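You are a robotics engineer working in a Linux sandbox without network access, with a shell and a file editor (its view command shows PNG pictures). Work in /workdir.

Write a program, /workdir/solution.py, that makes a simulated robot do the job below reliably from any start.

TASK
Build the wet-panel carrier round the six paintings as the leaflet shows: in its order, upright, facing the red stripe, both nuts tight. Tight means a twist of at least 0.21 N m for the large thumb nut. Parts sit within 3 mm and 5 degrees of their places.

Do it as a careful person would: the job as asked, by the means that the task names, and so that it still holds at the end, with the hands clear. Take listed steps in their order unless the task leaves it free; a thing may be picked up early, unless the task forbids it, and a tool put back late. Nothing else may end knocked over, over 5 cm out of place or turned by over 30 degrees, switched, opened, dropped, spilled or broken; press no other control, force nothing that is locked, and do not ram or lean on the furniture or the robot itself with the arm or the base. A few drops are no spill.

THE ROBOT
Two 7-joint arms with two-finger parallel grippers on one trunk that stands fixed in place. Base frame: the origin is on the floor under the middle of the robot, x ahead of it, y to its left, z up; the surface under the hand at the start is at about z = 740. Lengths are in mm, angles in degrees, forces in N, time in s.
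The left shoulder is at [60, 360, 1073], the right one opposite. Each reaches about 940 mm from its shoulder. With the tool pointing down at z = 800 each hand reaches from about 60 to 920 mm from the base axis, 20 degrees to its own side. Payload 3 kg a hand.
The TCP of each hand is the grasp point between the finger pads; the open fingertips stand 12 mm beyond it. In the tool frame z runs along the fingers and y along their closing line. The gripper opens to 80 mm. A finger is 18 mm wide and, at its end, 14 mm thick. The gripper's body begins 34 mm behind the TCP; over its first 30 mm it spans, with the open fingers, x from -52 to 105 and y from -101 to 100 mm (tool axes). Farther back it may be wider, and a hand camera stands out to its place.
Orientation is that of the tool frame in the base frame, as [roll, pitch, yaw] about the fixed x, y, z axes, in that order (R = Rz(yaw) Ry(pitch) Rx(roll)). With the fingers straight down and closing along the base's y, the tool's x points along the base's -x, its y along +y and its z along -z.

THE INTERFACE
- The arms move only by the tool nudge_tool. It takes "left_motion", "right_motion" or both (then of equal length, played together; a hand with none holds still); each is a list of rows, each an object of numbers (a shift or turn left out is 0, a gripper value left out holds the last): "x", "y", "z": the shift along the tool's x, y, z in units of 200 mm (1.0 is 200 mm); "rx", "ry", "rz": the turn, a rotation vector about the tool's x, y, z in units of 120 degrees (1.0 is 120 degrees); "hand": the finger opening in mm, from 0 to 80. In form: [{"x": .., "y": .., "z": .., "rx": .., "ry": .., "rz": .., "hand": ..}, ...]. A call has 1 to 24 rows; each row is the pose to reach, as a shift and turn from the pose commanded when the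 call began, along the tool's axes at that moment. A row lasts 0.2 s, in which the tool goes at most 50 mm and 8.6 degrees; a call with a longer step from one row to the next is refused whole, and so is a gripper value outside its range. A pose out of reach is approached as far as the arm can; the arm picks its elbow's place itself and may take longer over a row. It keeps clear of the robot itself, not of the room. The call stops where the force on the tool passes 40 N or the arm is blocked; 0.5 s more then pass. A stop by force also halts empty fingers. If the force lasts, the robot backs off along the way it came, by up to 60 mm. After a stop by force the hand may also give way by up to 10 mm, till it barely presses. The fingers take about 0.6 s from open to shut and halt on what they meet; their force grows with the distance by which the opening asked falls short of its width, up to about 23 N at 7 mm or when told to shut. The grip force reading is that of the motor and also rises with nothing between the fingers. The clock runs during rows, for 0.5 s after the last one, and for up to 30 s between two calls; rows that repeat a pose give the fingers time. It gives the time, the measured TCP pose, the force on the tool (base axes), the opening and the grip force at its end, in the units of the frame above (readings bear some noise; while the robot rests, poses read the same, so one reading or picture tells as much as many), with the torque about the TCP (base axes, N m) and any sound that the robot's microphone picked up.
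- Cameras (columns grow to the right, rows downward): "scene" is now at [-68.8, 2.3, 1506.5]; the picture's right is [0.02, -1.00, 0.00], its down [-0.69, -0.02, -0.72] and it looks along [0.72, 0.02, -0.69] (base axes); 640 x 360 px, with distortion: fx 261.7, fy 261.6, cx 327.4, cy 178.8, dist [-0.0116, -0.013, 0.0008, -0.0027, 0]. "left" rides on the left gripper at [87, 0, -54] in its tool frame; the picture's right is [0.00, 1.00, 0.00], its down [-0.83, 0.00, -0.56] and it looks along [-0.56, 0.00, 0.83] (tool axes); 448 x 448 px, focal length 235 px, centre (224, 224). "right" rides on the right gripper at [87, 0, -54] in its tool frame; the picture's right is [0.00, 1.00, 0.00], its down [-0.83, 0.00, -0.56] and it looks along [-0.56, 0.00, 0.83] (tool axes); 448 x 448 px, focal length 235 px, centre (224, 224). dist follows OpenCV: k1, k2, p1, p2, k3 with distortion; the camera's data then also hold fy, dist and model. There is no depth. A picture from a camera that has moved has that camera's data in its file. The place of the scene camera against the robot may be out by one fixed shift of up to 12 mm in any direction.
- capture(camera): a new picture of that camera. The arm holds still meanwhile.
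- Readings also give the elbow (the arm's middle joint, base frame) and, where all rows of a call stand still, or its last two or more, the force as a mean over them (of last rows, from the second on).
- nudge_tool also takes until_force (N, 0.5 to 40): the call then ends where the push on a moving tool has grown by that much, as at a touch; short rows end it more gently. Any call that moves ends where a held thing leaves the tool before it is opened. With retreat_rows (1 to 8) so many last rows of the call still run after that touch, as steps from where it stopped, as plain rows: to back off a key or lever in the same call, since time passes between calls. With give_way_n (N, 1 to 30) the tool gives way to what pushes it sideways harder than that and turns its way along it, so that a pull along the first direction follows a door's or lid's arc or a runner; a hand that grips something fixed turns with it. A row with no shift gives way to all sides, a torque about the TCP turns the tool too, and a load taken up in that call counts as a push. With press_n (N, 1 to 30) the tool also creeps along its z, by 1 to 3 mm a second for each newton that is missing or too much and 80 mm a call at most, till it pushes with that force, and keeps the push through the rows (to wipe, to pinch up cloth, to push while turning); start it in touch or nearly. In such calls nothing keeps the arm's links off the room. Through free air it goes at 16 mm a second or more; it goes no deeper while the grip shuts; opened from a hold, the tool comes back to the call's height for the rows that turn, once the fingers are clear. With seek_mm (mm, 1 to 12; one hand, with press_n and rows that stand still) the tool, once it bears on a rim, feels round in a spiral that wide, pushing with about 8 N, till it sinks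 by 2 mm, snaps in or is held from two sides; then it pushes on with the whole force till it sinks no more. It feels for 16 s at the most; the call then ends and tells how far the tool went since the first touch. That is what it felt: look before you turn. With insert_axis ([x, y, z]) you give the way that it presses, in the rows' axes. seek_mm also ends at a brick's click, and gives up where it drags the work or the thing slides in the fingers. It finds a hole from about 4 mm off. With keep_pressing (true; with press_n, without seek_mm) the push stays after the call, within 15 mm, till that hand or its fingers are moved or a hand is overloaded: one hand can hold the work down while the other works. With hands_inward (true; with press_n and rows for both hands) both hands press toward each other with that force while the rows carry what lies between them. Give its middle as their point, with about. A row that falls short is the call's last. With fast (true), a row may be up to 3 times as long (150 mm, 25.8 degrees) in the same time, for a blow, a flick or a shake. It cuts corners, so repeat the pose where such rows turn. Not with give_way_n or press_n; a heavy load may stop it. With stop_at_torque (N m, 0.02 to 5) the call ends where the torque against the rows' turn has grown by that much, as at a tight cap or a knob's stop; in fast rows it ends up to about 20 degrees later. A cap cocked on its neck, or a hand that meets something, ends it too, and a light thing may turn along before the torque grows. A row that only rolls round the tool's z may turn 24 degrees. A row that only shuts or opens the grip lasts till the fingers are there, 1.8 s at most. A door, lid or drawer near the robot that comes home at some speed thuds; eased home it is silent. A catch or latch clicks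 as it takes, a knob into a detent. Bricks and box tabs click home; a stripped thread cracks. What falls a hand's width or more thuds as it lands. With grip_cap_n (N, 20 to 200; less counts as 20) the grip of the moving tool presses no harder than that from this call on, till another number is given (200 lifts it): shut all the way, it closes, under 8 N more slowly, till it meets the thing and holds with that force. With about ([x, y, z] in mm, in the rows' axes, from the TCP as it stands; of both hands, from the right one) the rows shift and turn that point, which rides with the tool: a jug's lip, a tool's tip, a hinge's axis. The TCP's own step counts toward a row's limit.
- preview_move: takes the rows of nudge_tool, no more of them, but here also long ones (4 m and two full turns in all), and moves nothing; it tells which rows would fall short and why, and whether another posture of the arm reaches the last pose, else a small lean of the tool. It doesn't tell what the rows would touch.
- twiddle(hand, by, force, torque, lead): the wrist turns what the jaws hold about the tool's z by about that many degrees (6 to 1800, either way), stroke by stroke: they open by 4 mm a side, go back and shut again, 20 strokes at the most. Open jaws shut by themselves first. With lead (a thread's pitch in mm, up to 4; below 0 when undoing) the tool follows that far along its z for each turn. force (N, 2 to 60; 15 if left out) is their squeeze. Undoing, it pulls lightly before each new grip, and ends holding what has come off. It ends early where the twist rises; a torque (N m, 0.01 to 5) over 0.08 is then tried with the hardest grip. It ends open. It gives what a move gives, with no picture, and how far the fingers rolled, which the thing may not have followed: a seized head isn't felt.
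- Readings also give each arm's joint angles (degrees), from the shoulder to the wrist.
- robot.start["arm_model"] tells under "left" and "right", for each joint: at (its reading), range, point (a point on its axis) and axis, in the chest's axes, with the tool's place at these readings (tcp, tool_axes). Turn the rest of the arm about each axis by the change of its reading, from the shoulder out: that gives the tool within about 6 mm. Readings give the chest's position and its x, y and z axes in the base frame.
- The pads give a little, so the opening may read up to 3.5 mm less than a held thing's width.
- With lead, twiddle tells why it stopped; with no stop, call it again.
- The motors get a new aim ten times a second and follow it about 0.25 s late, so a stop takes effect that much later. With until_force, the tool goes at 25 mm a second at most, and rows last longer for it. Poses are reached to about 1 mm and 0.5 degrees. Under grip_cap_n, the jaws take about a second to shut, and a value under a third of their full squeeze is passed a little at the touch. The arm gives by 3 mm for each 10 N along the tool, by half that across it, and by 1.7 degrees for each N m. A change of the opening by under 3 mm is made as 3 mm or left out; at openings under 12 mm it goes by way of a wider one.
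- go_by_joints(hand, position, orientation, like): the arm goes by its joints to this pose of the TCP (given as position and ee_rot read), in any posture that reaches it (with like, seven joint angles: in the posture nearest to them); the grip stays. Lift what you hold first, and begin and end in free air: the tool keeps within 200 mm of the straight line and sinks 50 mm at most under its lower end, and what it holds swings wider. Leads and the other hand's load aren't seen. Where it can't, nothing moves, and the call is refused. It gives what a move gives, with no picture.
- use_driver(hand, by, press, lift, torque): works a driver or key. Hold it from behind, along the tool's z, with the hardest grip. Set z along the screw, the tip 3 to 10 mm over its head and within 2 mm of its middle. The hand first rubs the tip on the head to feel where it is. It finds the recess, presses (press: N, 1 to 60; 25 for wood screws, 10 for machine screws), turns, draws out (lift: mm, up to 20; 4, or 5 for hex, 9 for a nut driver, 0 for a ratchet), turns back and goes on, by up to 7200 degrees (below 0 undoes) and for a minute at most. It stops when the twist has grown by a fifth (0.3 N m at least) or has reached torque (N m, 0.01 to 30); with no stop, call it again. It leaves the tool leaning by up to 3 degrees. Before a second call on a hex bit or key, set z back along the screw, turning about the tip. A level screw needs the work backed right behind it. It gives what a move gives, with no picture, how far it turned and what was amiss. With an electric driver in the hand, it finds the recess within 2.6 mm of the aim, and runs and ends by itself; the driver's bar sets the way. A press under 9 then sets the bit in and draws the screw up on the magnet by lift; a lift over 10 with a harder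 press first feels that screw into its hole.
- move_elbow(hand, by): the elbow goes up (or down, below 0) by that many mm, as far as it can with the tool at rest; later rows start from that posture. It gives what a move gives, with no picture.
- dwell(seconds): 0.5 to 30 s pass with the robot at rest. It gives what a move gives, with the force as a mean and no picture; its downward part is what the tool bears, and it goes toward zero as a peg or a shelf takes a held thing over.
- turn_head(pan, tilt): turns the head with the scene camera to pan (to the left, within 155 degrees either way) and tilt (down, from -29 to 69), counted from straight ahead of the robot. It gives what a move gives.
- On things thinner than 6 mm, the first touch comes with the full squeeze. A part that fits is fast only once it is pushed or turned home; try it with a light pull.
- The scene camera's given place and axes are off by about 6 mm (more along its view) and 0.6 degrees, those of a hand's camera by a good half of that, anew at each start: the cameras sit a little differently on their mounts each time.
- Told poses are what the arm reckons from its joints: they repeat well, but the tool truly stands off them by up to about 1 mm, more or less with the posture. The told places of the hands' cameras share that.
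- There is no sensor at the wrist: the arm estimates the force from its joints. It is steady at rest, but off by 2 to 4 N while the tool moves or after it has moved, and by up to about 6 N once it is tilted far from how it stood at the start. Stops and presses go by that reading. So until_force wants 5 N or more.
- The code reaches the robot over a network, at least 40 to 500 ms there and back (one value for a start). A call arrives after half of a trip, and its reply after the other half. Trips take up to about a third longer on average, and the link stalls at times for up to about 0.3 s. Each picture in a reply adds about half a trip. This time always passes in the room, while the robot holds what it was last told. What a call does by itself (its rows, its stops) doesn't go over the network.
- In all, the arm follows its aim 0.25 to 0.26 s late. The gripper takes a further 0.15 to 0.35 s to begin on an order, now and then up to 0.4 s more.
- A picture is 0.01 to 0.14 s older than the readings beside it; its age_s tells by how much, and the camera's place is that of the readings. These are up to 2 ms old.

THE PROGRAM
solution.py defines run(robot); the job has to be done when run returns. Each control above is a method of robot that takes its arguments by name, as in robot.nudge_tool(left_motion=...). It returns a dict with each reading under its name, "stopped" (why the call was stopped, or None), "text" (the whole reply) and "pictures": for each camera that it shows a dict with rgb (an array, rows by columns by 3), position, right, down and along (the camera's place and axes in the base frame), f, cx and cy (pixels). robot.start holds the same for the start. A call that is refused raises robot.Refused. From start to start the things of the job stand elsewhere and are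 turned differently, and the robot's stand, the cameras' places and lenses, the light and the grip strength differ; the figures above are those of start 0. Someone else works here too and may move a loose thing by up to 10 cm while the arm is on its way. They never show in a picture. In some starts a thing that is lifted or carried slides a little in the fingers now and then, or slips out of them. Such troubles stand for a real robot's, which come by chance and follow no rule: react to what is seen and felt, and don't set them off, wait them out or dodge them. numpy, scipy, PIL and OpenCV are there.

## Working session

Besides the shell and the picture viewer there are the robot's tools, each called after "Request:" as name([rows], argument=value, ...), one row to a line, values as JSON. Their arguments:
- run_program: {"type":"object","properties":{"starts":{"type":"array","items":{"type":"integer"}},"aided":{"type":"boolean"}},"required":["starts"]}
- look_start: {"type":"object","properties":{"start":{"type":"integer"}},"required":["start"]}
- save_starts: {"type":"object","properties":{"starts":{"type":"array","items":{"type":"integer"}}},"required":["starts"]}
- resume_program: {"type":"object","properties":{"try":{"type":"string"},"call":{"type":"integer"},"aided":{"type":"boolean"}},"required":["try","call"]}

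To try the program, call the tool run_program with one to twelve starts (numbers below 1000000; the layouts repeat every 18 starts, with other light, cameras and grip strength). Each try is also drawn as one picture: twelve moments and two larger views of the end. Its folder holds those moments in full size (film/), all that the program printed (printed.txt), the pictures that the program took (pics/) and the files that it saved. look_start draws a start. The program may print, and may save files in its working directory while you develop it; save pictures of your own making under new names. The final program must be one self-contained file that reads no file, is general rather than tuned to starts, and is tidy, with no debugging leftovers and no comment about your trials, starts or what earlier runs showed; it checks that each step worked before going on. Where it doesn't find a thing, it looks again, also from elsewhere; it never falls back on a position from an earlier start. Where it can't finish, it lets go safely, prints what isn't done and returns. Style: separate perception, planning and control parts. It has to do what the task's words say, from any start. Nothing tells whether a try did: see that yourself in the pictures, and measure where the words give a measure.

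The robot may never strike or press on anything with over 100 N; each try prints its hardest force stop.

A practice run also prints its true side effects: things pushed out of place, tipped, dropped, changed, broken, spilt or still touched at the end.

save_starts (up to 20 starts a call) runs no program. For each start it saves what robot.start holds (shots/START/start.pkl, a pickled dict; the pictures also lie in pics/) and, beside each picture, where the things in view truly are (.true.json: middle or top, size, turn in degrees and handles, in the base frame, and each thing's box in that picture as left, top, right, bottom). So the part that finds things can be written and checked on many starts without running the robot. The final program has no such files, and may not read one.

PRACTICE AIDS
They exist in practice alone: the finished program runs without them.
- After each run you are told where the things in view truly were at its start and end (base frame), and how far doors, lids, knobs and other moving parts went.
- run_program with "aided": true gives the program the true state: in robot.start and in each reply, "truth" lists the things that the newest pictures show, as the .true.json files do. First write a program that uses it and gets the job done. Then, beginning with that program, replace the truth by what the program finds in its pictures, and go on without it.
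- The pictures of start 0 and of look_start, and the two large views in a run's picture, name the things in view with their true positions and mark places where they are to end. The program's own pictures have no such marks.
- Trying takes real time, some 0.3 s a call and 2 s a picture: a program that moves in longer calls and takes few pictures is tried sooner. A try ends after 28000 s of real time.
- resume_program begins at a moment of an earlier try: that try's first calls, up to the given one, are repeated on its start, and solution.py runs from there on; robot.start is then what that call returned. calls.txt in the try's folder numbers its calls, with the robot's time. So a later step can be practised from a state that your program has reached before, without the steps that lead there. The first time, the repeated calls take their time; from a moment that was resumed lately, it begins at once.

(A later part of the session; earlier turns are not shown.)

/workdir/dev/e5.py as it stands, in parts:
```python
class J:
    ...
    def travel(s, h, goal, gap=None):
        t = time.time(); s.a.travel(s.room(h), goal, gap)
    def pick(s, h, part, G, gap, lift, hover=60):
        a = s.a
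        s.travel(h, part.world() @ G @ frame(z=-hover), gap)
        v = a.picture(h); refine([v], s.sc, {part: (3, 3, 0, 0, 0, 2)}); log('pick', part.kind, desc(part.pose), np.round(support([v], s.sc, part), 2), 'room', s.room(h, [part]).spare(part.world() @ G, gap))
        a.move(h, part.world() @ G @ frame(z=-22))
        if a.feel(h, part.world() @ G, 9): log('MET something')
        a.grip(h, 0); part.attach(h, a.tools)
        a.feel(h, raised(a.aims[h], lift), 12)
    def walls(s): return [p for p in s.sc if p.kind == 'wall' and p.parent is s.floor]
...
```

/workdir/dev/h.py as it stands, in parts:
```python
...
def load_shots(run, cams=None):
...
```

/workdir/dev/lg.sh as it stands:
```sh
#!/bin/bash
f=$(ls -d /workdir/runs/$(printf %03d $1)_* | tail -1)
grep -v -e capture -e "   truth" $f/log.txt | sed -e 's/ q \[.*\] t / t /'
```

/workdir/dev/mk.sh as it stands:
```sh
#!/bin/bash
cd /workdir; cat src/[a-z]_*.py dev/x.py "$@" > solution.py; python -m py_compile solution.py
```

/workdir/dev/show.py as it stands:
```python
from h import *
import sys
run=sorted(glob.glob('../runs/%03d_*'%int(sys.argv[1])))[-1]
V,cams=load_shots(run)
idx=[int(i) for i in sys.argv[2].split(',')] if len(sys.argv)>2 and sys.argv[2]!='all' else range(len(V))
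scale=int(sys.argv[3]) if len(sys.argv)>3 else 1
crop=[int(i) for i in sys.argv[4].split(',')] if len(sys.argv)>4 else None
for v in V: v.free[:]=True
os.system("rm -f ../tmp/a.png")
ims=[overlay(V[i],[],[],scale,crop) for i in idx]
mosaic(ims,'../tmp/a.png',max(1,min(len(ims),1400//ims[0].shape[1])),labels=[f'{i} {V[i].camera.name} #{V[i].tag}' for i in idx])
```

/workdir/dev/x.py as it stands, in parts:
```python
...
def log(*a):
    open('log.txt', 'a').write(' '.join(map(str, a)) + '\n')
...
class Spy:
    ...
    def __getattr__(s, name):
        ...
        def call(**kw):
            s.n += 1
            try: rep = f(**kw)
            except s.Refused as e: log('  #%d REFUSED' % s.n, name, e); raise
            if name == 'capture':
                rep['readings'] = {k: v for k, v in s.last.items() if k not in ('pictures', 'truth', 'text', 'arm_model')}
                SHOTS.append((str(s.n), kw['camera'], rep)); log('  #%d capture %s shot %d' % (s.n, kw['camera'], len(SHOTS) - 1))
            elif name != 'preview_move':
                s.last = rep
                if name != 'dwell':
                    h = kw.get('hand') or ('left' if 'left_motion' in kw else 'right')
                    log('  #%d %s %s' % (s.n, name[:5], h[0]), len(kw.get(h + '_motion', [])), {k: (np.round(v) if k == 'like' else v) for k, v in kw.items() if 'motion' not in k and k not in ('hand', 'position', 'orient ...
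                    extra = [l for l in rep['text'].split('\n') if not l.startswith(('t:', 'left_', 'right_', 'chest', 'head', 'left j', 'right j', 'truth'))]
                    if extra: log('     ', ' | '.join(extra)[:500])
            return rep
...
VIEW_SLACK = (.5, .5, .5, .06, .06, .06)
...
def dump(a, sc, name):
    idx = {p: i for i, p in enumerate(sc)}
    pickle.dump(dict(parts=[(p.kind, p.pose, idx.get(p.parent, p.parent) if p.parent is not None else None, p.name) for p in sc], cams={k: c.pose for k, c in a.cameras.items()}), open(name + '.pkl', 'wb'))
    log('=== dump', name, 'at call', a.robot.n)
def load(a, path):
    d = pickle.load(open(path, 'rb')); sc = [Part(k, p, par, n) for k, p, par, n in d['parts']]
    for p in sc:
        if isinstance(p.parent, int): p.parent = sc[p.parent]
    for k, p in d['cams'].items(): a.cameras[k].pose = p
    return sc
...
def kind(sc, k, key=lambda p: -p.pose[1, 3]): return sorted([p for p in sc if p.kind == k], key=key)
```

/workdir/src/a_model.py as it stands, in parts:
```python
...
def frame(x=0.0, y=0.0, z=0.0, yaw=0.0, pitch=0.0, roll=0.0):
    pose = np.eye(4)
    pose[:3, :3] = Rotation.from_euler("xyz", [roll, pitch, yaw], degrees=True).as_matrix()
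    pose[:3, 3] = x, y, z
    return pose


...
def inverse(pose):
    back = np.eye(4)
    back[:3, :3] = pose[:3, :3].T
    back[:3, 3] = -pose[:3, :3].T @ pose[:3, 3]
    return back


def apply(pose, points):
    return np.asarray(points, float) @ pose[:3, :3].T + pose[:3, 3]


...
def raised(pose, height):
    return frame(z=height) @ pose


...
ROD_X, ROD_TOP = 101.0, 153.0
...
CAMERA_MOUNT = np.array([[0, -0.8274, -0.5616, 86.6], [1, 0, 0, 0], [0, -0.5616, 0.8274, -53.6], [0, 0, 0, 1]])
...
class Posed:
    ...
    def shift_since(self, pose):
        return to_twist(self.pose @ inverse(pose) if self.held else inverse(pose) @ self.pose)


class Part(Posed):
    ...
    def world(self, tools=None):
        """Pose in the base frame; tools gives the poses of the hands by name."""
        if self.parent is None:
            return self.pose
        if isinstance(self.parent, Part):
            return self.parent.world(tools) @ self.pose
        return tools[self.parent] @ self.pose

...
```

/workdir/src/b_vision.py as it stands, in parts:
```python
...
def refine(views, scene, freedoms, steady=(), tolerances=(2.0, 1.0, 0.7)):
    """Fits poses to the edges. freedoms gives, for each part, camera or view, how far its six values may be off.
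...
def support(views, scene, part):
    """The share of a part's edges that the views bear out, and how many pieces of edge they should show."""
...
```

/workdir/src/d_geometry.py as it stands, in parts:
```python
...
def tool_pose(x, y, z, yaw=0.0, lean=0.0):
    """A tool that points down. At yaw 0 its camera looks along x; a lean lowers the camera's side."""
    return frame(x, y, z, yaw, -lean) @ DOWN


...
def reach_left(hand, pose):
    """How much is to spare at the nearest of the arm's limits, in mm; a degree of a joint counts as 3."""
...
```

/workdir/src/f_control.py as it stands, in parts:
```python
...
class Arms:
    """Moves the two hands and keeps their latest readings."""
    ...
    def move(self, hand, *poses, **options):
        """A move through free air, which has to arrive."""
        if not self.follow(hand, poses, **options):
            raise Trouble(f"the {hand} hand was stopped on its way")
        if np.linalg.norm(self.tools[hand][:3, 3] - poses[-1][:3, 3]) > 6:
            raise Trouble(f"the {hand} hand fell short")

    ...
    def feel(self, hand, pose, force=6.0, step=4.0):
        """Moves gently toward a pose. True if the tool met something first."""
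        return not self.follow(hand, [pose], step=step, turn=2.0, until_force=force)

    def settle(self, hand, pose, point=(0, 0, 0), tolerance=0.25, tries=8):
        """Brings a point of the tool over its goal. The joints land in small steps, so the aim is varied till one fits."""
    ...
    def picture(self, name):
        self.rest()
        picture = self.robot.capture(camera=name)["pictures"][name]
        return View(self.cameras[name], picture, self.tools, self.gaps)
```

```bash
cd /workdir; dev/lg.sh 21 | sed -e 's/floor (.*//' | grep -v -e "nudge l 1  " -e "nudge l 2  " -e "met False" | cut -c1-200; cd dev; python - <<'E'
from h import *
V,cams=load_shots('../runs/021_start3')
for v in V:
    if v.camera.name=='right': print(v.tag,[(t['centre'],t['yaw'],t['tilt']) for t in v.truth if (t['name']=='landscape painting' and t['centre'][2]>830) or t['name'] in('carrier floor','grooved end wall')])
E
```

```text
  #1 nudge r 2  [665.7, -220.7, 981.6] [180.0, 23.9, -80.8] F [-1.7, 0.6, -0.5] M [0.2, -0.09, -0.21] gap 79.6 t 188.3 
  #3 nudge l 22  [612.9, 116.6, 939.8] [177.3, 7.9, 169.2] F [-0.7, -0.5, -0.6] M [0.11, -0.13, -0.05] gap 12.5 t 194.4 
  #4 nudge l 15  [593.1, 231.0, 939.8] [-179.9, 0.0, -81.1] F [0.4, -1.3, 0.0] M [0.22, -0.18, -0.18] gap 12.5 t 197.9 
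pick painting (591.90 229.16 745.00 | yaw -80.99 p 0.00 r 0.00) [ 0.81 27.91] room 19.00000000000003
  #9 nudge l 6 {'until_force': 9} [592.9, 229.5, 840.1] [-179.9, 0.1, -81.2] F [0.5, 0.2, 1.7] M [-0.1, -0.11, 0.14] gap 24.6 t 203.0 
  #11 nudge l 6 {'until_force': 12} [592.9, 228.6, 862.3] [-179.9, 0.0, -81.2] F [-0.9, 1.0, -2.4] M [-0.29, -0.35, 0.12] gap 3.5 t 206.0 
own lifted [-0.02 -0.04  0.76 -0.06  0.04  0.14] [0.53 0.19 1.12 0.1  0.19 0.09] [ 0.9  36.81] 
  #14 nudge l 4  [592.2, 229.2, 1022.3] [-179.9, 0.1, -81.2] F [-0.2, -0.4, -0.6] M [0.14, -0.2, 0.12] gap 3.5 t 208.9 
  #15 nudge l 22  [613.5, 112.3, 1022.9] [-180.0, -0.1, 114.1] F [-0.7, 0.3, -1.1] M [-0.06, -0.13, 0.03] gap 3.5 t 213.9 
  #16 nudge l 14  [627.5, 38.1, 1022.0] [-180.0, 0.1, 9.2] F [-0.8, 0.9, -1.2] M [-0.08, -0.19, 0.15] gap 3.5 t 217.2 
own arrived [ 0.02 -0.04  0.59  0.21  0.21  0.06] [0.5  0.19 0.95 0.09 0.17 0.08] [ 0.91 36.91] 
=== dump s7 at call 19
=========== TRY 0 0 0
own above [-0.07 -0.03  0.24 -0.04 -0.07  0.01] [0.5  0.19 0.98 0.1  0.18 0.08] [ 0.91 36.88] 
at (72.77 -0.17 3.44 | yaw -0.32 p 3.32 r -0.19)
  #25 nudge l 6 {'until_force': 7} [631.1, 38.2, 959.1] [179.8, 3.6, 8.7] F [-0.4, 1.1, 1.4] M [0.03, -0.21, 0.27] gap 3.5 t 224.9 
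  #26 nudge l 8 {'until_force': 7} [629.3, 37.8, 954.6] [-179.9, 0.2, 9.2] F [0.1, -1.0, -0.3] M [0.03, 0.0, -0.03] gap 3.5 t 227.1 
own level [ 0.05 -0.03 -0.1  -0.   -0.14  0.03] [0.5  0.19 0.99 0.1  0.28 0.09] [ 0.95 36.82] 
=========== TRY 2 0 0
own above [-0.04 -0.02  0.09  0.    0.16 -0.01] [0.5  0.19 0.98 0.1  0.18 0.08] [ 0.9  36.88] 
at (74.79 0.24 2.33 | yaw 0.07 p 3.50 r 0.21)
  #38 nudge l 6 {'until_force': 7} [633.9, 38.3, 958.9] [-179.8, 3.8, 9.2] F [-2.0, 0.6, 0.5] M [-0.17, -0.36, 0.11] gap 3.5 t 236.8 
  #39 nudge l 8 {'until_force': 7} [631.2, 38.0, 954.1] [179.9, 0.5, 9.2] F [-1.2, 0.3, -0.6] M [-0.13, -0.23, 0.01] gap 3.5 t 239.0 
own level [ 0.06 -0.03 -0.29 -0.02 -0.19  0.01] [0.5  0.19 0.91 0.09 0.17 0.08] [ 0.94 36.82] 
=========== TRY -2 0 0
own above [-0.04 -0.02  0.17  0.01  0.15  0.01] [0.5  0.19 0.97 0.1  0.17 0.09] [ 0.89 36.87] 
at (70.24 0.32 1.95 | yaw -0.01 p 3.74 r -0.20)
  #53 nudge l 6 {'until_force': 7} [630.8, 38.8, 958.8] [179.8, 4.0, 9.1] F [-1.2, 0.3, 0.2] M [-0.01, -0.27, 0.03] gap 3.5 t 250.5 
  #54 nudge l 8 {'until_force': 7} [628.3, 37.8, 955.2] [-180.0, 0.1, 9.1] F [-1.0, -0.9, -1.8] M [0.02, -0.32, -0.06] gap 3.5 t 252.7 
own level [ 0.03 -0.02 -0.24 -0.03 -0.26  0.01] [0.5  0.19 0.99 0.1  0.3  0.09] [ 0.96 36.8 ] 
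=========== TRY 0 0.8 0
own above [-0.06 -0.01  0.1   0.02  0.25 -0.02] [0.5  0.19 0.99 0.1  0.17 0.08] [ 0.9  36.88] 
at (72.53 0.47 3.33 | yaw 0.04 p 3.44 r 0.18)
  #68 nudge l 6 {'until_force': 7} [631.2, 38.2, 959.4] [-179.8, 3.7, 9.0] F [-1.8, 1.4, 0.1] M [0.07, -0.36, 0.0] gap 3.5 t 264.0 
  #69 nudge l 9 {'until_force': 7} [628.8, 39.1, 954.1] [179.9, 0.0, 9.1] F [-0.6, 0.2, 0.3] M [0.08, -0.18, 0.09] gap 3.5 t 266.4 
own level [-0.04 -0.01 -0.08 -0.28 -0.22 -0.03] [0.52 0.19 1.14 0.11 0.31 0.09] [ 0.86 32.37] 
=========== TRY 0 -0.8 0
own above [ 0.16 -0.02 -0.28  0.11  0.09  0.  ] [0.5  0.19 0.98 0.1  0.17 0.08] [ 0.91 36.83] 
at (72.72 -0.54 2.06 | yaw -0.04 p 3.46 r -0.09)
  #81 nudge l 6 {'until_force': 7} [630.8, 37.6, 957.8] [-179.9, 3.6, 9.0] F [-2.5, 0.0, 1.4] M [0.06, -0.52, 0.11] gap 3.5 t 276.1 
  #82 nudge l 8 {'until_force': 7} [628.7, 37.8, 953.2] [-179.7, -0.1, 9.0] F [-2.0, -2.0, -0.5] M [0.14, -0.42, -0.08] gap 3.5 t 278.3 
own level [-0.08 -0.01  0.12  0.16 -0.14  0.06] [0.5  0.19 0.95 0.1  0.17 0.08] [ 0.96 36.8 ] 
=========== TRY 0 1.4 0
own above [-0.01 -0.    0.02  0.07  0.15 -0.02] [0.5  0.19 0.96 0.09 0.17 0.08] [ 0.91 38.35] 
at (72.00 1.55 2.99 | yaw 0.04 p 3.15 r -0.06)
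  #96 nudge l 6 {'until_force': 7} [630.0, 40.5, 958.5] [179.7, 3.3, 8.9] F [0.6, 0.0, 0.5] M [-0.21, -0.05, -0.06] gap 3.5 t 289.9 
  #97 nudge l 9 {'until_force': 7} [628.5, 39.7, 954.3] [180.0, 0.7, 9.1] F [0.0, -0.5, -1.5] M [0.0, -0.08, 0.04] gap 3.5 t 292.3 
own level [ 0.16 -0.01  0.12 -0.61 -0.09  0.03] [0.52 0.19 1.12 0.1  0.17 0.08] [ 0.86 31.48] 
=========== TRY 0 -1.4 0
own above [-0.1   0.    0.21  0.29  0.07 -0.02] [0.51 0.19 1.1  0.11 0.18 0.08] [ 0.83 36.75] 
at (72.72 -1.12 3.17 | yaw 0.16 p 3.97 r -0.08)
  #110 nudge l 6 {'until_force': 7} [631.7, 37.8, 959.5] [-179.8, 4.1, 9.1] F [-0.3, -0.4, 1.8] M [0.06, -0.26, 0.11] gap 3.5 t 302.8 
  #111 nudge l 7 {'until_force': 7} [629.0, 37.1, 953.9] [-179.7, 0.2, 8.8] F [-0.8, 0.8, -0.9] M [-0.02, -0.18, 0.08] gap 3.5 t 304.8 
own level [ 0.02 -0.01 -0.23  0.39 -0.24  0.  ] [0.5  0.19 0.99 0.1  0.3  0.09] [ 0.92 38.18] 
=========== TRY 0 0 1.2
own above [ 0.03 -0.    0.18 -0.    0.22 -0.  ] [0.5  0.19 0.92 0.09 0.17 0.08] [ 0.95 38.28] 
at (72.60 0.10 3.70 | yaw 1.31 p 3.38 r 0.11)
  #122 nudge l 6 {'until_force': 7} [630.6, 36.9, 960.2] [-180.0, 3.5, 10.1] F [-2.4, 0.7, 0.4] M [-0.14, -0.41, -0.08] gap 3.5 t 313.9 
  #123 nudge l 8 {'until_force': 7} [628.3, 36.9, 956.0] [-180.0, 0.4, 9.9] F [0.5, -1.3, 5.0] M [0.05, -0.07, 0.09] gap 3.5 t 316.1 
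own level [ 0.13 -0.01  0.27 -0.36 -1.65 -0.1 ] [0.52 0.19 1.18 0.11 0.18 0.08] [ 0.88 29.53] 
=========== TRY 0 0 -1.2
own above [-0.13  0.   -0.11  0.04  0.06  0.06] [0.51 0.19 1.16 0.1  0.18 0.08] [ 0.86 35.36] 
at (72.94 0.24 2.56 | yaw -1.53 p 3.27 r 0.19)
  #137 nudge l 6 {'until_force': 7} [629.5, 39.3, 959.3] [-179.6, 1.8, 7.1] F [-0.5, -0.7, 0.9] M [-0.08, -0.19, -0.02] gap 3.5 t 327.3 
  #138 nudge l 9 {'until_force': 7} [628.0, 38.0, 955.4] [-179.9, -1.0, 7.9] F [-0.4, 1.2, 2.6] M [-0.33, 0.04, 0.08] gap 3.5 t 329.7 
own level [ 0.02  0.01  0.3  -0.04 -0.27 -0.27] [0.56 0.19 1.5  0.12 0.31 0.1 ] [ 0.93 23.29] 
=========== TRY 0 2.2 0
own above [-0.1   0.    0.08  0.13  0.17  0.24] [0.52 0.19 1.21 0.1  0.31 0.09] [ 0.89 35.34] 
at (72.67 2.24 2.84 | yaw 0.05 p 3.47 r -0.02)
  #152 nudge l 6 {'until_force': 7} [630.9, 40.2, 961.3] [-179.9, 1.4, 8.6] F [-2.5, 0.1, 4.2] M [0.16, -0.65, 0.15] gap 3.5 t 340.9 
  #153 nudge l 9 {'until_force': 7} [627.7, 40.1, 955.7] [-179.8, -1.8, 8.7] F [-1.1, 1.2, 3.5] M [0.02, -0.45, 0.22] gap 3.5 t 343.3 
own level [-0.07  0.   -0.42  0.05  2.42  0.08] [0.51 0.19 1.12 0.1  0.36 0.09] [ 0.88 37.43] 
=========== TRY 0 0 2
own above [ 0.02 -0.   -0.18  0.06  0.13 -0.01] [0.5  0.19 0.95 0.1  0.18 0.09] [ 0.9  38.51] 
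at (72.94 -0.04 3.11 | yaw 1.95 p 3.32 r -0.01)
  #163 nudge l 6 {'until_force': 7} [630.9, 35.7, 959.0] [180.0, 4.3, 10.6] F [0.1, 0.1, -1.3] M [-0.03, -0.06, 0.04] gap 3.5 t 351.4 
  #164 nudge l 9 {'until_force': 7} [629.2, 35.8, 955.0] [179.8, 1.7, 10.8] F [1.0, 0.9, 4.3] M [-0.2, 0.15, -0.02] gap 3.5 t 353.8 
own level [ 0.25 -0.    0.01  0.21 -1.75  0.04] [0.5  0.19 0.95 0.1  0.17 0.09] [ 0.93 35.71] 
30 [([631.0, 11.0, 816.0], 9.0, 0), ([708.0, 23.0, 805.0], -171.0, 1), ([554.0, -2.0, 804.0], 9.0, 0), ([629.0, 38.0, 909.0], 9.0, 0)]
43 [([631.0, 11.0, 816.0], 9.0, 0), ([709.0, 23.0, 805.0], -171.0, 1), ([554.0, -2.0, 804.0], 9.0, 0), ([630.0, 37.0, 909.0], 9.0, 0)]
58 [([631.0, 11.0, 816.0], 9.0, 0), ([708.0, 23.0, 804.0], -171.0, 0), ([554.0, -2.0, 804.0], 9.0, 0), ([628.0, 38.0, 910.0], 9.0, 0)]
73 [([631.0, 11.0, 816.0], 9.0, 0), ([708.0, 23.0, 805.0], -171.0, 0), ([554.0, -2.0, 804.0], 9.0, 0), ([628.0, 38.0, 909.0], 9.0, 0)]
86 [([631.0, 11.0, 816.0], 9.0, 0), ([708.0, 23.0, 805.0], -171.0, 0), ([554.0, -1.0, 804.0], 9.0, 0), ([628.0, 37.0, 908.0], 9.0, 0)]
101 [([631.0, 11.0, 816.0], 9.0, 0), ([708.0, 23.0, 804.0], -171.0, 0), ([554.0, -1.0, 804.0], 9.0, 0), ([628.0, 39.0, 909.0], 9.0, 1)]
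115 [([631.0, 11.0, 816.0], 9.0, 0), ([708.0, 23.0, 805.0], -171.0, 0), ([554.0, -1.0, 804.0], 9.0, 0), ([628.0, 37.0, 909.0], 9.0, 1)]
127 [([631.0, 11.0, 816.0], 9.0, 0), ([708.0, 22.0, 804.0], -171.0, 0), ([553.0, -1.0, 805.0], 9.0, 1), ([627.0, 36.0, 911.0], 10.0, 2)]
142 [([631.0, 11.0, 816.0], 9.0, 0), ([708.0, 22.0, 804.0], -171.0, 0), ([554.0, -1.0, 804.0], 9.0, 0), ([627.0, 38.0, 910.0], 8.0, 1)]
157 [([631.0, 11.0, 816.0], 9.0, 0), ([712.0, 23.0, 805.0], -171.0, 4), ([554.0, -1.0, 804.0], 9.0, 0), ([630.0, 41.0, 911.0], 9.0, 2)]
168 [([631.0, 11.0, 816.0], 9.0, 0), ([708.0, 22.0, 804.0], -171.0, 0), ([552.0, -1.0, 805.0], 9.0, 2), ([627.0, 35.0, 910.0], 11.0, 3)]
```

```bash
cd /workdir; cat > dev/e10.py <<'E'
def fitheld(s, h, part, fr, tag=''):
    v = s.a.picture(h); before = part.pose; fb = s.floor.pose
    err = refine([v], s.sc, {part: fr, s.floor: (1, 1, 0, 0, 0, .5), **{w: (.4, .3, .1, .1, .3, .1) for w in s.walls()}, v: VIEW_SLACK}, tolerances=(3, 2, 1, .7))
    log('own', tag, part.shift_since(before), err[part], np.round(support([v], s.sc, part), 2), 'floor', s.floor.shift_since(fb)[[0, 1, 5]], np.round(support([v], s.sc, s.floor), 2))
def test(robot):
    a = Arms(robot); sc = load(a, '/workdir/runs/019_start3/s6.pkl'); j = J(a, sc); s = j
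    h, o = 'left', 'right'; a.move(o, frame(15, -110, 0) @ a.aims[o])
    bar = kind(sc, 'bar')[0]
    Gs = [frame(yaw=f) @ tool_pose(30, 0, 13.5, 180) for f in (0, 180)]
    G = max(Gs, key=lambda G: reach_left(h, bar.pose @ G))
    log([reach_left(h, bar.pose @ G) for G in Gs])
    j.pick(h, bar, G, 70, 25); fitheld(s, h, bar, (2, .5, 2, 1, 2, .7), 'lifted')
    f = max((0, 180), key=lambda f: reach_left(h, j.floor.pose @ frame(0, 0, ROD_TOP, f) @ inverse(bar.pose)))
    near = np.sign(apply(inverse(bar.pose), CAMERA_MOUNT[:3, 3])[0])
    def goal(up, dx=0, dy=0, yw=0, tilt=0): return j.floor.pose @ frame(0, 0, ROD_TOP, f) @ frame(near * ROD_X + dx, dy, up, yw, near * tilt) @ frame(-near * ROD_X) @ inverse(bar.pose)
    j.travel(h, goal(20, 0, 45)); fitheld(s, h, bar, (1, .3, 1, .5, 1, .3), 'beside'); dump(a, sc, 's9')
    for dx, dy, yw in ((0, 0, 0), (.8, 0, 0), (-.8, 0, 0), (0, .8, 0), (0, -.8, 0), (1.5, 0, 0), (-1.5, 0, 0), (0, 1.5, 0), (0, -1.5, 0), (0, 2.3, 0)):
        log('=========== TRY', dx, dy, yw)
        a.move(h, goal(6, dx, dy, yw), step=15); fitheld(s, h, bar, (1, .3, 1, .5, 2, .3), 'above')
        a.settle(h, goal(2.5, dx, dy, yw), apply(bar.pose, (near * ROD_X, 0, 0)), .3, 5)
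        log('at', [apply(inverse(j.floor.pose @ frame(0, 0, ROD_TOP, f)) @ bar.world(a.tools), (x, 0, 0)) - (x, 0, 0) for x in (near * ROD_X, -near * ROD_X)])
        log('met', a.feel(h, raised(a.aims[h], -9), 7, 1.5)); fitheld(s, h, bar, (1, .3, 1, .5, 2, .3), 'down'); a.picture(o)
        a.move(h, raised(a.aims[h], 13), step=8)
E
dev/mk.sh dev/e5.py dev/e8.py dev/e10.py
```

```text
(no output)
```

Request:
resume_program(try="019_start3", call=140, aided=true)

```text
start 3: the program ran to its end; ended at 315 s after 145 calls; force stops 1, the hardest at 40 N; side effects: none; picture: runs/022_start3/film.png
truly, at the start (base frame, mm): carrier floor middle [631.0, 11.0, 816.0], turned 9.0 degrees; grooved end wall middle [589.0, 406.0, 805.0], turned -77.0 degrees; plywood guard middle [553.0, 224.0, 763.0], turned -81.0 degrees; grooved end wall middle [513.0, -439.0, 805.0], turned 66.0 degrees; plywood guard middle [567.0, -238.0, 763.0], turned -81.0 degrees; landscape painting middle [666.0, -222.0, 795.0], turned -81.0 degrees; landscape painting middle [593.0, 230.0, 795.0], turned -81.0 degrees; landscape painting middle [725.0, -213.0, 795.0], turned -81.0 degrees; landscape painting middle [712.0, 248.0, 795.0], turned -81.0 degrees; landscape painting middle [607.0, -232.0, 795.0], turned -81.0 degrees; landscape painting middle [652.0, 239.0, 795.0], turned -81.0 degrees; clamping bar middle [433.0, -4.0, 746.0], turned -92.0 degrees; carrying handle middle [471.0, 300.0, 767.0], turned 88.0 degrees; large thumb nut middle [508.0, -143.0, 747.0], turned 0.0 degrees; large thumb nut middle [629.0, -510.0, 747.0], turned 38.0 degrees; slotted drying block middle [633.0, 236.0, 750.0], turned -81.0 degrees
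truly, at the end (base frame, mm): carrier floor middle [631.0, 11.0, 816.0], turned 9.0 degrees; grooved end wall middle [708.0, 23.0, 804.0], turned -171.0 degrees; plywood guard middle [641.0, -52.0, 773.0], turned 9.0 degrees; grooved end wall middle [554.0, -2.0, 804.0], turned 9.0 degrees; plywood guard middle [567.0, -238.0, 763.0], turned -81.0 degrees; landscape painting middle [666.0, -222.0, 795.0], turned -81.0 degrees; landscape painting middle [593.0, 230.0, 795.0], turned -81.0 degrees; landscape painting middle [725.0, -213.0, 795.0], turned -81.0 degrees; landscape painting middle [711.0, 248.0, 795.0], turned -81.0 degrees; landscape painting middle [607.0, -232.0, 795.0], turned -81.0 degrees; landscape painting middle [652.0, 239.0, 795.0], turned -81.0 degrees; clamping bar middle [393.0, -77.0, 746.0], turned -91.0 degrees; carrying handle middle [472.0, 297.0, 767.0], turned 88.0 degrees; large thumb nut middle [508.0, -143.0, 747.0], turned 0.0 degrees; large thumb nut middle [629.0, -510.0, 747.0], turned 38.0 degrees; slotted drying block middle [646.0, -225.0, 750.0], turned -81.0 degrees
```

```bash
cd /workdir; dev/lg.sh 22 | grep -v -e "nudge l [123]  " -e "met False" | cut -c1-200; cd dev; python show.py 22 0,1,2,3,4,5 1
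```

```text
  #1 nudge r 3  [672.2, -270.6, 981.4] [179.9, 23.9, -80.8] F [-1.0, 0.4, 0.4] M [0.19, -0.07, -0.13] gap 79.6 t 188.5 
[np.float64(-59.529046406481314), np.float64(161.31676404613756)]
  #3 go_by l 0 {'like': array([ 42.,  -4.,   0., 132.,  -0.,  52., -50.])} [433.4, 25.9, 1012.9] [180.0, 0.1, 88.3] F [0.4, 0.4, 0.8] M [-0.02, -0.1, 0.07] gap 12.5 t 192.8 
  #4 nudge l 5  [433.1, 25.7, 813.2] [-179.9, -0.1, 88.4] F [-1.8, 0.4, 0.6] M [-0.14, -0.25, 0.05] gap 70.2 t 194.4 
pick bar (433.30 -4.43 740.00 | yaw -91.33 p 0.00 r 0.00) [ 0.07 58.38] room -2.701374082101276
  #8 nudge l 6 {'until_force': 9} [435.1, 25.2, 767.5] [-179.5, 0.1, 88.4] F [1.4, -0.7, 2.1] M [0.13, -0.21, -0.16] gap 70.2 t 198.3 stopped in row 5 (left hand): the force on the tool passed its lim
      stops so far: 1, the hardest at 40 N | stopped in row 5 (left hand): the force on the tool passed its limit at 40 N (the readings are from after the stop); the commanded pose is now the measured
MET something
      stops so far: 1, the hardest at 40 N
  #10 nudge l 7 {'until_force': 12} [434.6, 25.2, 789.3] [-179.7, -0.1, 88.3] F [-0.6, 0.2, -1.6] M [0.03, -0.27, 0.01] gap 0.0 t 201.8 
      stops so far: 1, the hardest at 40 N
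own lifted [-0.01 -0.35 -0.15  0.48 -1.57  0.2 ] [0.77 0.39 0.57 0.89 0.84 0.3 ] [ 0.12 33.  ] floor [ 0.68  0.52 -0.34] [ 0.86 46.39]
  #13 nudge l 5  [433.8, 25.5, 989.7] [-179.8, 0.0, 88.3] F [0.0, -0.2, -2.6] M [0.03, -0.17, 0.06] gap 0.0 t 204.8 
      stops so far: 1, the hardest at 40 N
  #14 go_by l 0 {'like': array([ 30.,  17.,   0., 107.,   1.,  57.,  38.])} [597.2, 52.4, 988.7] [179.8, -1.8, -170.9] F [-0.9, -2.2, -0.2] M [0.13, -0.29, 0.17] gap 0.0 t 207.6 
      stops so far: 1, the hardest at 40 N
      stops so far: 1, the hardest at 40 N
own beside [-0.78 -0.08 -0.4   0.09  0.68 -0.11] [0.44 0.27 0.67 0.48 0.56 0.21] [ 0.15 31.48] floor [-2.18  0.3   0.14] [ 0.92 23.58]
=== dump s9 at call 17
=========== TRY 0 0 0
  #18 nudge l 4  [600.4, 7.7, 921.9] [179.9, -1.3, -171.0] F [-1.8, 1.2, -0.2] M [-0.02, -0.27, 0.06] gap 0.0 t 211.4 
      stops so far: 1, the hardest at 40 N
own above [ 0.08 -0.03  0.44  0.03 -0.81 -0.02] [0.45 0.26 0.52 0.47 0.53 0.16] [ 0.47 31.57] floor [-0.29 -0.03 -0.08] [ 0.88 41.29]
      stops so far: 1, the hardest at 40 N
      stops so far: 1, the hardest at 40 N
      stops so far: 1, the hardest at 40 N
      stops so far: 1, the hardest at 40 N
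      stops so far: 1, the hardest at 40 N
at [array([ 0.01, -0.66,  2.2 ]), array([ 0.01, -1.5 ,  2.2 ])]
  #26 nudge l 7 {'until_force': 7} [600.3, 7.3, 910.6] [179.8, -1.8, -171.5] F [-3.0, -0.9, 1.5] M [0.07, -0.53, 0.11] gap 0.0 t 218.5 
      stops so far: 1, the hardest at 40 N
own down [-0.58  0.11  0.04 -0.06  0.55 -0.05] [0.43 0.26 0.39 0.47 0.4  0.16] [ 0.46 34.73] floor [-0.26 -0.32 -0.02] [ 0.86 46.96]
      stops so far: 1, the hardest at 40 N
=========== TRY 0.8 0 0
      stops so far: 1, the hardest at 40 N
own above [ 0.47 -0.02  0.31  0.03 -1.15 -0.09] [0.44 0.26 0.51 0.47 0.76 0.2 ] [ 0.52 32.98] floor [0.24 0.32 0.03] [ 0.84 55.23]
      stops so far: 1, the hardest at 40 N
      stops so far: 1, the hardest at 40 N
      stops so far: 1, the hardest at 40 N
      stops so far: 1, the hardest at 40 N
      stops so far: 1, the hardest at 40 N
at [array([0.37, 0.61, 2.43]), array([0.37, 1.98, 2.81])]
  #40 nudge l 7 {'until_force': 7} [601.1, 8.4, 911.0] [179.7, -2.2, -171.0] F [-1.7, 1.1, 1.3] M [-0.08, -0.45, 0.15] gap 0.0 t 229.8 
      stops so far: 1, the hardest at 40 N
own down [-0.7  -0.01 -0.77  0.03  1.39  0.21] [0.43 0.26 0.47 0.46 0.42 0.15] [ 0.55 31.48] floor [-0.21 -0.06  0.02] [ 0.82 30.9 ]
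      stops so far: 1, the hardest at 40 N
=========== TRY -0.8 0 0
      stops so far: 1, the hardest at 40 N
own above [ 0.29 -0.08  1.12  0.08 -0.3  -0.37] [0.42 0.26 0.37 0.47 0.31 0.11] [ 0.63 39.78] floor [0.14 0.17 0.04] [ 0.89 60.55]
      stops so far: 1, the hardest at 40 N
      stops so far: 1, the hardest at 40 N
      stops so far: 1, the hardest at 40 N
      stops so far: 1, the hardest at 40 N
at [array([-0.93,  0.08,  3.65]), array([-0.93,  0.07,  4.06])]
  #53 nudge l 7 {'until_force': 7} [598.9, 7.6, 912.0] [179.4, -1.2, -171.5] F [-0.9, -1.7, 1.0] M [-0.06, -0.41, 0.1] gap 0.0 t 240.4 
      stops so far: 1, the hardest at 40 N
own down [-0.14  0.06 -0.32 -0.06  0.27  0.  ] [0.43 0.26 0.48 0.47 0.51 0.16] [ 0.44 31.47] floor [-0.09 -0.24  0.04] [ 0.88 58.84]
      stops so far: 1, the hardest at 40 N
=========== TRY 0 0.8 0
      stops so far: 1, the hardest at 40 N
own above [ 0.35 -0.01  0.3   0.07 -0.6   0.07] [0.44 0.26 0.44 0.45 0.49 0.14] [ 0.55 31.46] floor [ 0.19  0.01 -0.06] [ 0.89 59.54]
      stops so far: 1, the hardest at 40 N
      stops so far: 1, the hardest at 40 N
at [array([-0.11,  0.85,  3.6 ]), array([-0.11,  0.66,  3.39])]
  #64 nudge l 7 {'until_force': 7} [600.1, 8.4, 912.0] [179.8, -1.8, -171.5] F [0.0, 1.9, 1.4] M [-0.35, -0.28, 0.18] gap 0.0 t 249.4 
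      stops so far: 1, the hardest at 40 N
own down [-0.15  0.02 -0.19 -0.05 -0.34 -0.14] [0.43 0.26 0.48 0.47 0.49 0.15] [ 0.44 31.45] floor [-0.02 -0.11 -0.03] [ 0.9 58.9]
      stops so far: 1, the hardest at 40 N
=========== TRY 0 -0.8 0
      stops so far: 1, the hardest at 40 N
own above [-0.37  0.15  0.1  -0.16  0.24 -0.02] [0.42 0.26 0.38 0.47 0.37 0.15] [ 0.63 39.72] floor [-0.19 -0.2  -0.01] [ 0.85 33.39]
      stops so far: 1, the hardest at 40 N
      stops so far: 1, the hardest at 40 N
at [array([ 0.19, -0.94,  4.29]), array([ 0.19, -1.52,  3.75])]
  #75 nudge l 7 {'until_force': 7} [599.8, 6.1, 912.4] [179.8, -1.9, -171.8] F [-0.5, 0.3, 0.2] M [0.05, -0.08, 0.12] gap 0.0 t 258.5 
      stops so far: 1, the hardest at 40 N
own down [-0.26  0.13  0.5  -0.18  0.51 -0.09] [0.44 0.26 0.46 0.47 0.61 0.19] [ 0.39 31.43] floor [ 0.07 -0.02  0.04] [ 0.9  58.86]
      stops so far: 1, the hardest at 40 N
=========== TRY 1.5 0 0
      stops so far: 1, the hardest at 40 N
own above [ 0.57  0.03 -0.03 -0.02 -0.01 -0.17] [0.42 0.26 0.37 0.47 0.31 0.11] [ 0.6  39.78] floor [ 0.15  0.3  -0.01] [ 0.9  60.56]
      stops so far: 1, the hardest at 40 N
at [array([ 1.74, -0.16,  2.54]), array([1.74, 0.03, 1.98])]
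  #85 nudge l 7 {'until_force': 7} [601.5, 7.8, 911.7] [179.8, -1.5, -171.8] F [-1.0, 1.0, 0.9] M [-0.04, -0.3, -0.02] gap 0.0 t 266.7 
      stops so far: 1, the hardest at 40 N
own down [ 0.06  0.13 -0.38 -0.08  0.97  0.2 ] [0.44 0.26 0.45 0.46 0.49 0.16] [ 0.44 31.48] floor [-0.2  -0.23 -0.  ] [ 0.84 31.63]
      stops so far: 1, the hardest at 40 N
=========== TRY -1.5 0 0
      stops so far: 1, the hardest at 40 N
own above [ 0.25  0.03  0.48 -0.02 -0.65 -0.08] [0.45 0.26 0.66 0.47 0.58 0.2 ] [ 0.51 39.79] floor [ 0.15  0.21 -0.04] [ 0.83 29.02]
      stops so far: 1, the hardest at 40 N
      stops so far: 1, the hardest at 40 N
      stops so far: 1, the hardest at 40 N
      stops so far: 1, the hardest at 40 N
      stops so far: 1, the hardest at 40 N
at [array([-1.78,  0.63,  2.15]), array([-1.78,  0.56,  3.28])]
  #99 nudge l 6 {'until_force': 7} [598.3, 6.8, 911.5] [-180.0, -0.7, -171.8] F [-0.7, 0.4, 1.5] M [-0.02, -0.16, 0.09] gap 0.0 t 277.9 
      stops so far: 1, the hardest at 40 N
own down [-0.22  0.05 -0.08 -0.03  0.   -0.1 ] [0.43 0.26 0.63 0.48 0.49 0.17] [ 0.38 31.47] floor [-0.12 -0.1   0.03] [ 0.85 29.87]
      stops so far: 1, the hardest at 40 N
=========== TRY 0 1.5 0
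      stops so far: 1, the hardest at 40 N
own above [ 0.06  0.01  0.   -0.03 -0.15 -0.07] [0.42 0.26 0.43 0.46 0.31 0.11] [ 0.64 39.78] floor [0.13 0.32 0.04] [ 0.91 59.52]
      stops so far: 1, the hardest at 40 N
      stops so far: 1, the hardest at 40 N
      stops so far: 1, the hardest at 40 N
      stops so far: 1, the hardest at 40 N
      stops so far: 1, the hardest at 40 N
at [array([0.29, 2.04, 2.4 ]), array([0.29, 2.32, 1.89])]
  #113 nudge l 7 {'until_force': 7} [600.1, 8.6, 911.4] [-179.6, -1.2, -171.8] F [-1.1, 0.2, 0.7] M [0.0, -0.24, 0.05] gap 0.0 t 289.5 
      stops so far: 1, the hardest at 40 N
own down [ 0.13  0.01 -0.01 -0.05 -0.16 -0.06] [0.44 0.26 0.44 0.47 0.55 0.17] [ 0.45 34.69] floor [-0.02 -0.09 -0.07] [ 0.9  58.93]
      stops so far: 1, the hardest at 40 N
=========== TRY 0 -1.5 0
      stops so far: 1, the hardest at 40 N
own above [-0.3   0.06 -0.51 -0.04  1.03  0.21] [0.43 0.26 0.46 0.47 0.37 0.14] [ 0.46 31.48] floor [-0.22 -0.08  0.05] [ 0.9  60.53]
      stops so far: 1, the hardest at 40 N
      stops so far: 1, the hardest at 40 N
      stops so far: 1, the hardest at 40 N
      stops so far: 1, the hardest at 40 N
at [array([ 0.  , -1.72,  3.93]), array([ 0.  , -1.93,  4.25])]
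  #126 nudge l 7 {'until_force': 7} [600.1, 5.1, 912.5] [-179.9, -0.1, -171.8] F [-2.2, -0.9, 0.8] M [0.14, -0.46, 0.02] gap 0.0 t 300.0 
      stops so far: 1, the hardest at 40 N
own down [ 0.26  0.06 -0.05 -0.11  1.67  0.08] [0.42 0.26 0.49 0.44 0.41 0.16] [ 0.39 32.49] floor [ 0.32 -0.18 -0.02] [ 0.89 47.87]
      stops so far: 1, the hardest at 40 N
=========== TRY 0 2.3 0
      stops so far: 1, the hardest at 40 N
own above [ 0.3   0.03  0.58 -0.02  0.35  0.08] [0.45 0.26 0.44 0.47 0.53 0.18] [ 0.26 33.49] floor [-0.11  0.18  0.04] [ 0.82 18.93]
      stops so far: 1, the hardest at 40 N
      stops so far: 1, the hardest at 40 N
      stops so far: 1, the hardest at 40 N
      stops so far: 1, the hardest at 40 N
      stops so far: 1, the hardest at 40 N
at [array([-0.56,  1.83,  2.97]), array([-0.57,  0.98,  2.17])]
  #140 nudge l 7 {'until_force': 7} [600.2, 8.8, 911.4] [-179.6, 1.7, -171.8] F [0.7, 1.2, 1.1] M [-0.09, -0.21, -0.03] gap 0.0 t 311.4 
      stops so far: 1, the hardest at 40 N
own down [ 0.5   0.02  0.33 -0.22 -0.74 -0.18] [0.42 0.26 0.52 0.45 0.63 0.19] [ 0.41 33.49] floor [-0.04 -0.06 -0.02] [ 0.9  28.95]
      stops so far: 1, the hardest at 40 N
```

View /workdir/tmp/a.png

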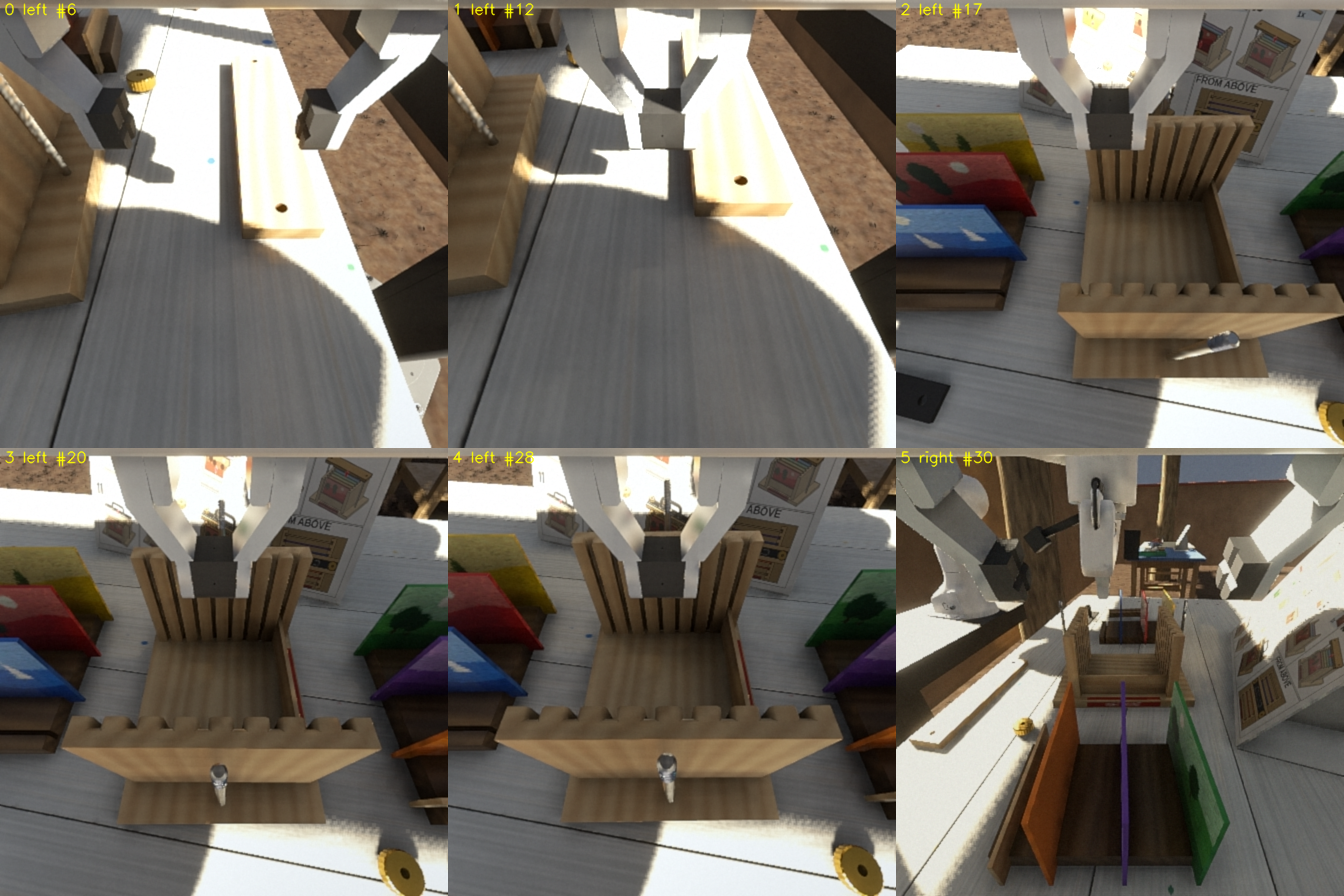

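```bash
cd /workdir; sed -i "s/'left j', 'right j', 'truth'))/'left j', 'right j', 'truth', 'stops so far'))/" dev/x.py
python - <<'E'
s=open('dev/e10.py').read()
s=s.replace("    Gs = [","    j.travel(h, bar.pose @ frame(yaw=180) @ tool_pose(30, 0, 73.5, 180), 70); bar.pose = frame(393, -77, 740, -91)\n    Gs = [")
open('dev/e10.py','w').write(s)
E
dev/mk.sh dev/e5.py dev/e8.py dev/e10.py
```

```text
(no output)
```

Request:
resume_program(try="019_start3", call=140, aided=true)

```text
start 3: the program ran to its end; ended at 318 s after 147 calls; force stops 0; side effects: pc bar is still touched; picture: runs/023_start3/film.png
truly, at the start (base frame, mm): carrier floor middle [631.0, 11.0, 816.0], turned 9.0 degrees; grooved end wall middle [589.0, 406.0, 805.0], turned -77.0 degrees; plywood guard middle [553.0, 224.0, 763.0], turned -81.0 degrees; grooved end wall middle [513.0, -439.0, 805.0], turned 66.0 degrees; plywood guard middle [567.0, -238.0, 763.0], turned -81.0 degrees; landscape painting middle [666.0, -222.0, 795.0], turned -81.0 degrees; landscape painting middle [593.0, 230.0, 795.0], turned -81.0 degrees; landscape painting middle [725.0, -213.0, 795.0], turned -81.0 degrees; landscape painting middle [712.0, 248.0, 795.0], turned -81.0 degrees; landscape painting middle [607.0, -232.0, 795.0], turned -81.0 degrees; landscape painting middle [652.0, 239.0, 795.0], turned -81.0 degrees; clamping bar middle [433.0, -4.0, 746.0], turned -92.0 degrees; carrying handle middle [471.0, 300.0, 767.0], turned 88.0 degrees; large thumb nut middle [508.0, -143.0, 747.0], turned 0.0 degrees; large thumb nut middle [629.0, -510.0, 747.0], turned 38.0 degrees; slotted drying block middle [633.0, 236.0, 750.0], turned -81.0 degrees
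truly, at the end (base frame, mm): carrier floor middle [631.0, 11.0, 816.0], turned 9.0 degrees; grooved end wall middle [708.0, 23.0, 804.0], turned -171.0 degrees; plywood guard middle [641.0, -51.0, 773.0], turned 9.0 degrees; grooved end wall middle [554.0, -1.0, 804.0], turned 9.0 degrees; plywood guard middle [567.0, -238.0, 763.0], turned -81.0 degrees; landscape painting middle [666.0, -222.0, 795.0], turned -81.0 degrees; landscape painting middle [593.0, 230.0, 795.0], turned -81.0 degrees; landscape painting middle [725.0, -213.0, 795.0], turned -81.0 degrees; landscape painting middle [711.0, 248.0, 795.0], turned -81.0 degrees; landscape painting middle [607.0, -232.0, 795.0], turned -81.0 degrees; landscape painting middle [652.0, 239.0, 795.0], turned -81.0 degrees; clamping bar middle [631.0, 14.0, 907.0], turned 9.0 degrees; carrying handle middle [472.0, 297.0, 767.0], turned 88.0 degrees; large thumb nut middle [508.0, -143.0, 747.0], turned 0.0 degrees; large thumb nut middle [629.0, -510.0, 747.0], turned 38.0 degrees; slotted drying block middle [646.0, -225.0, 750.0], turned -81.0 degrees
```

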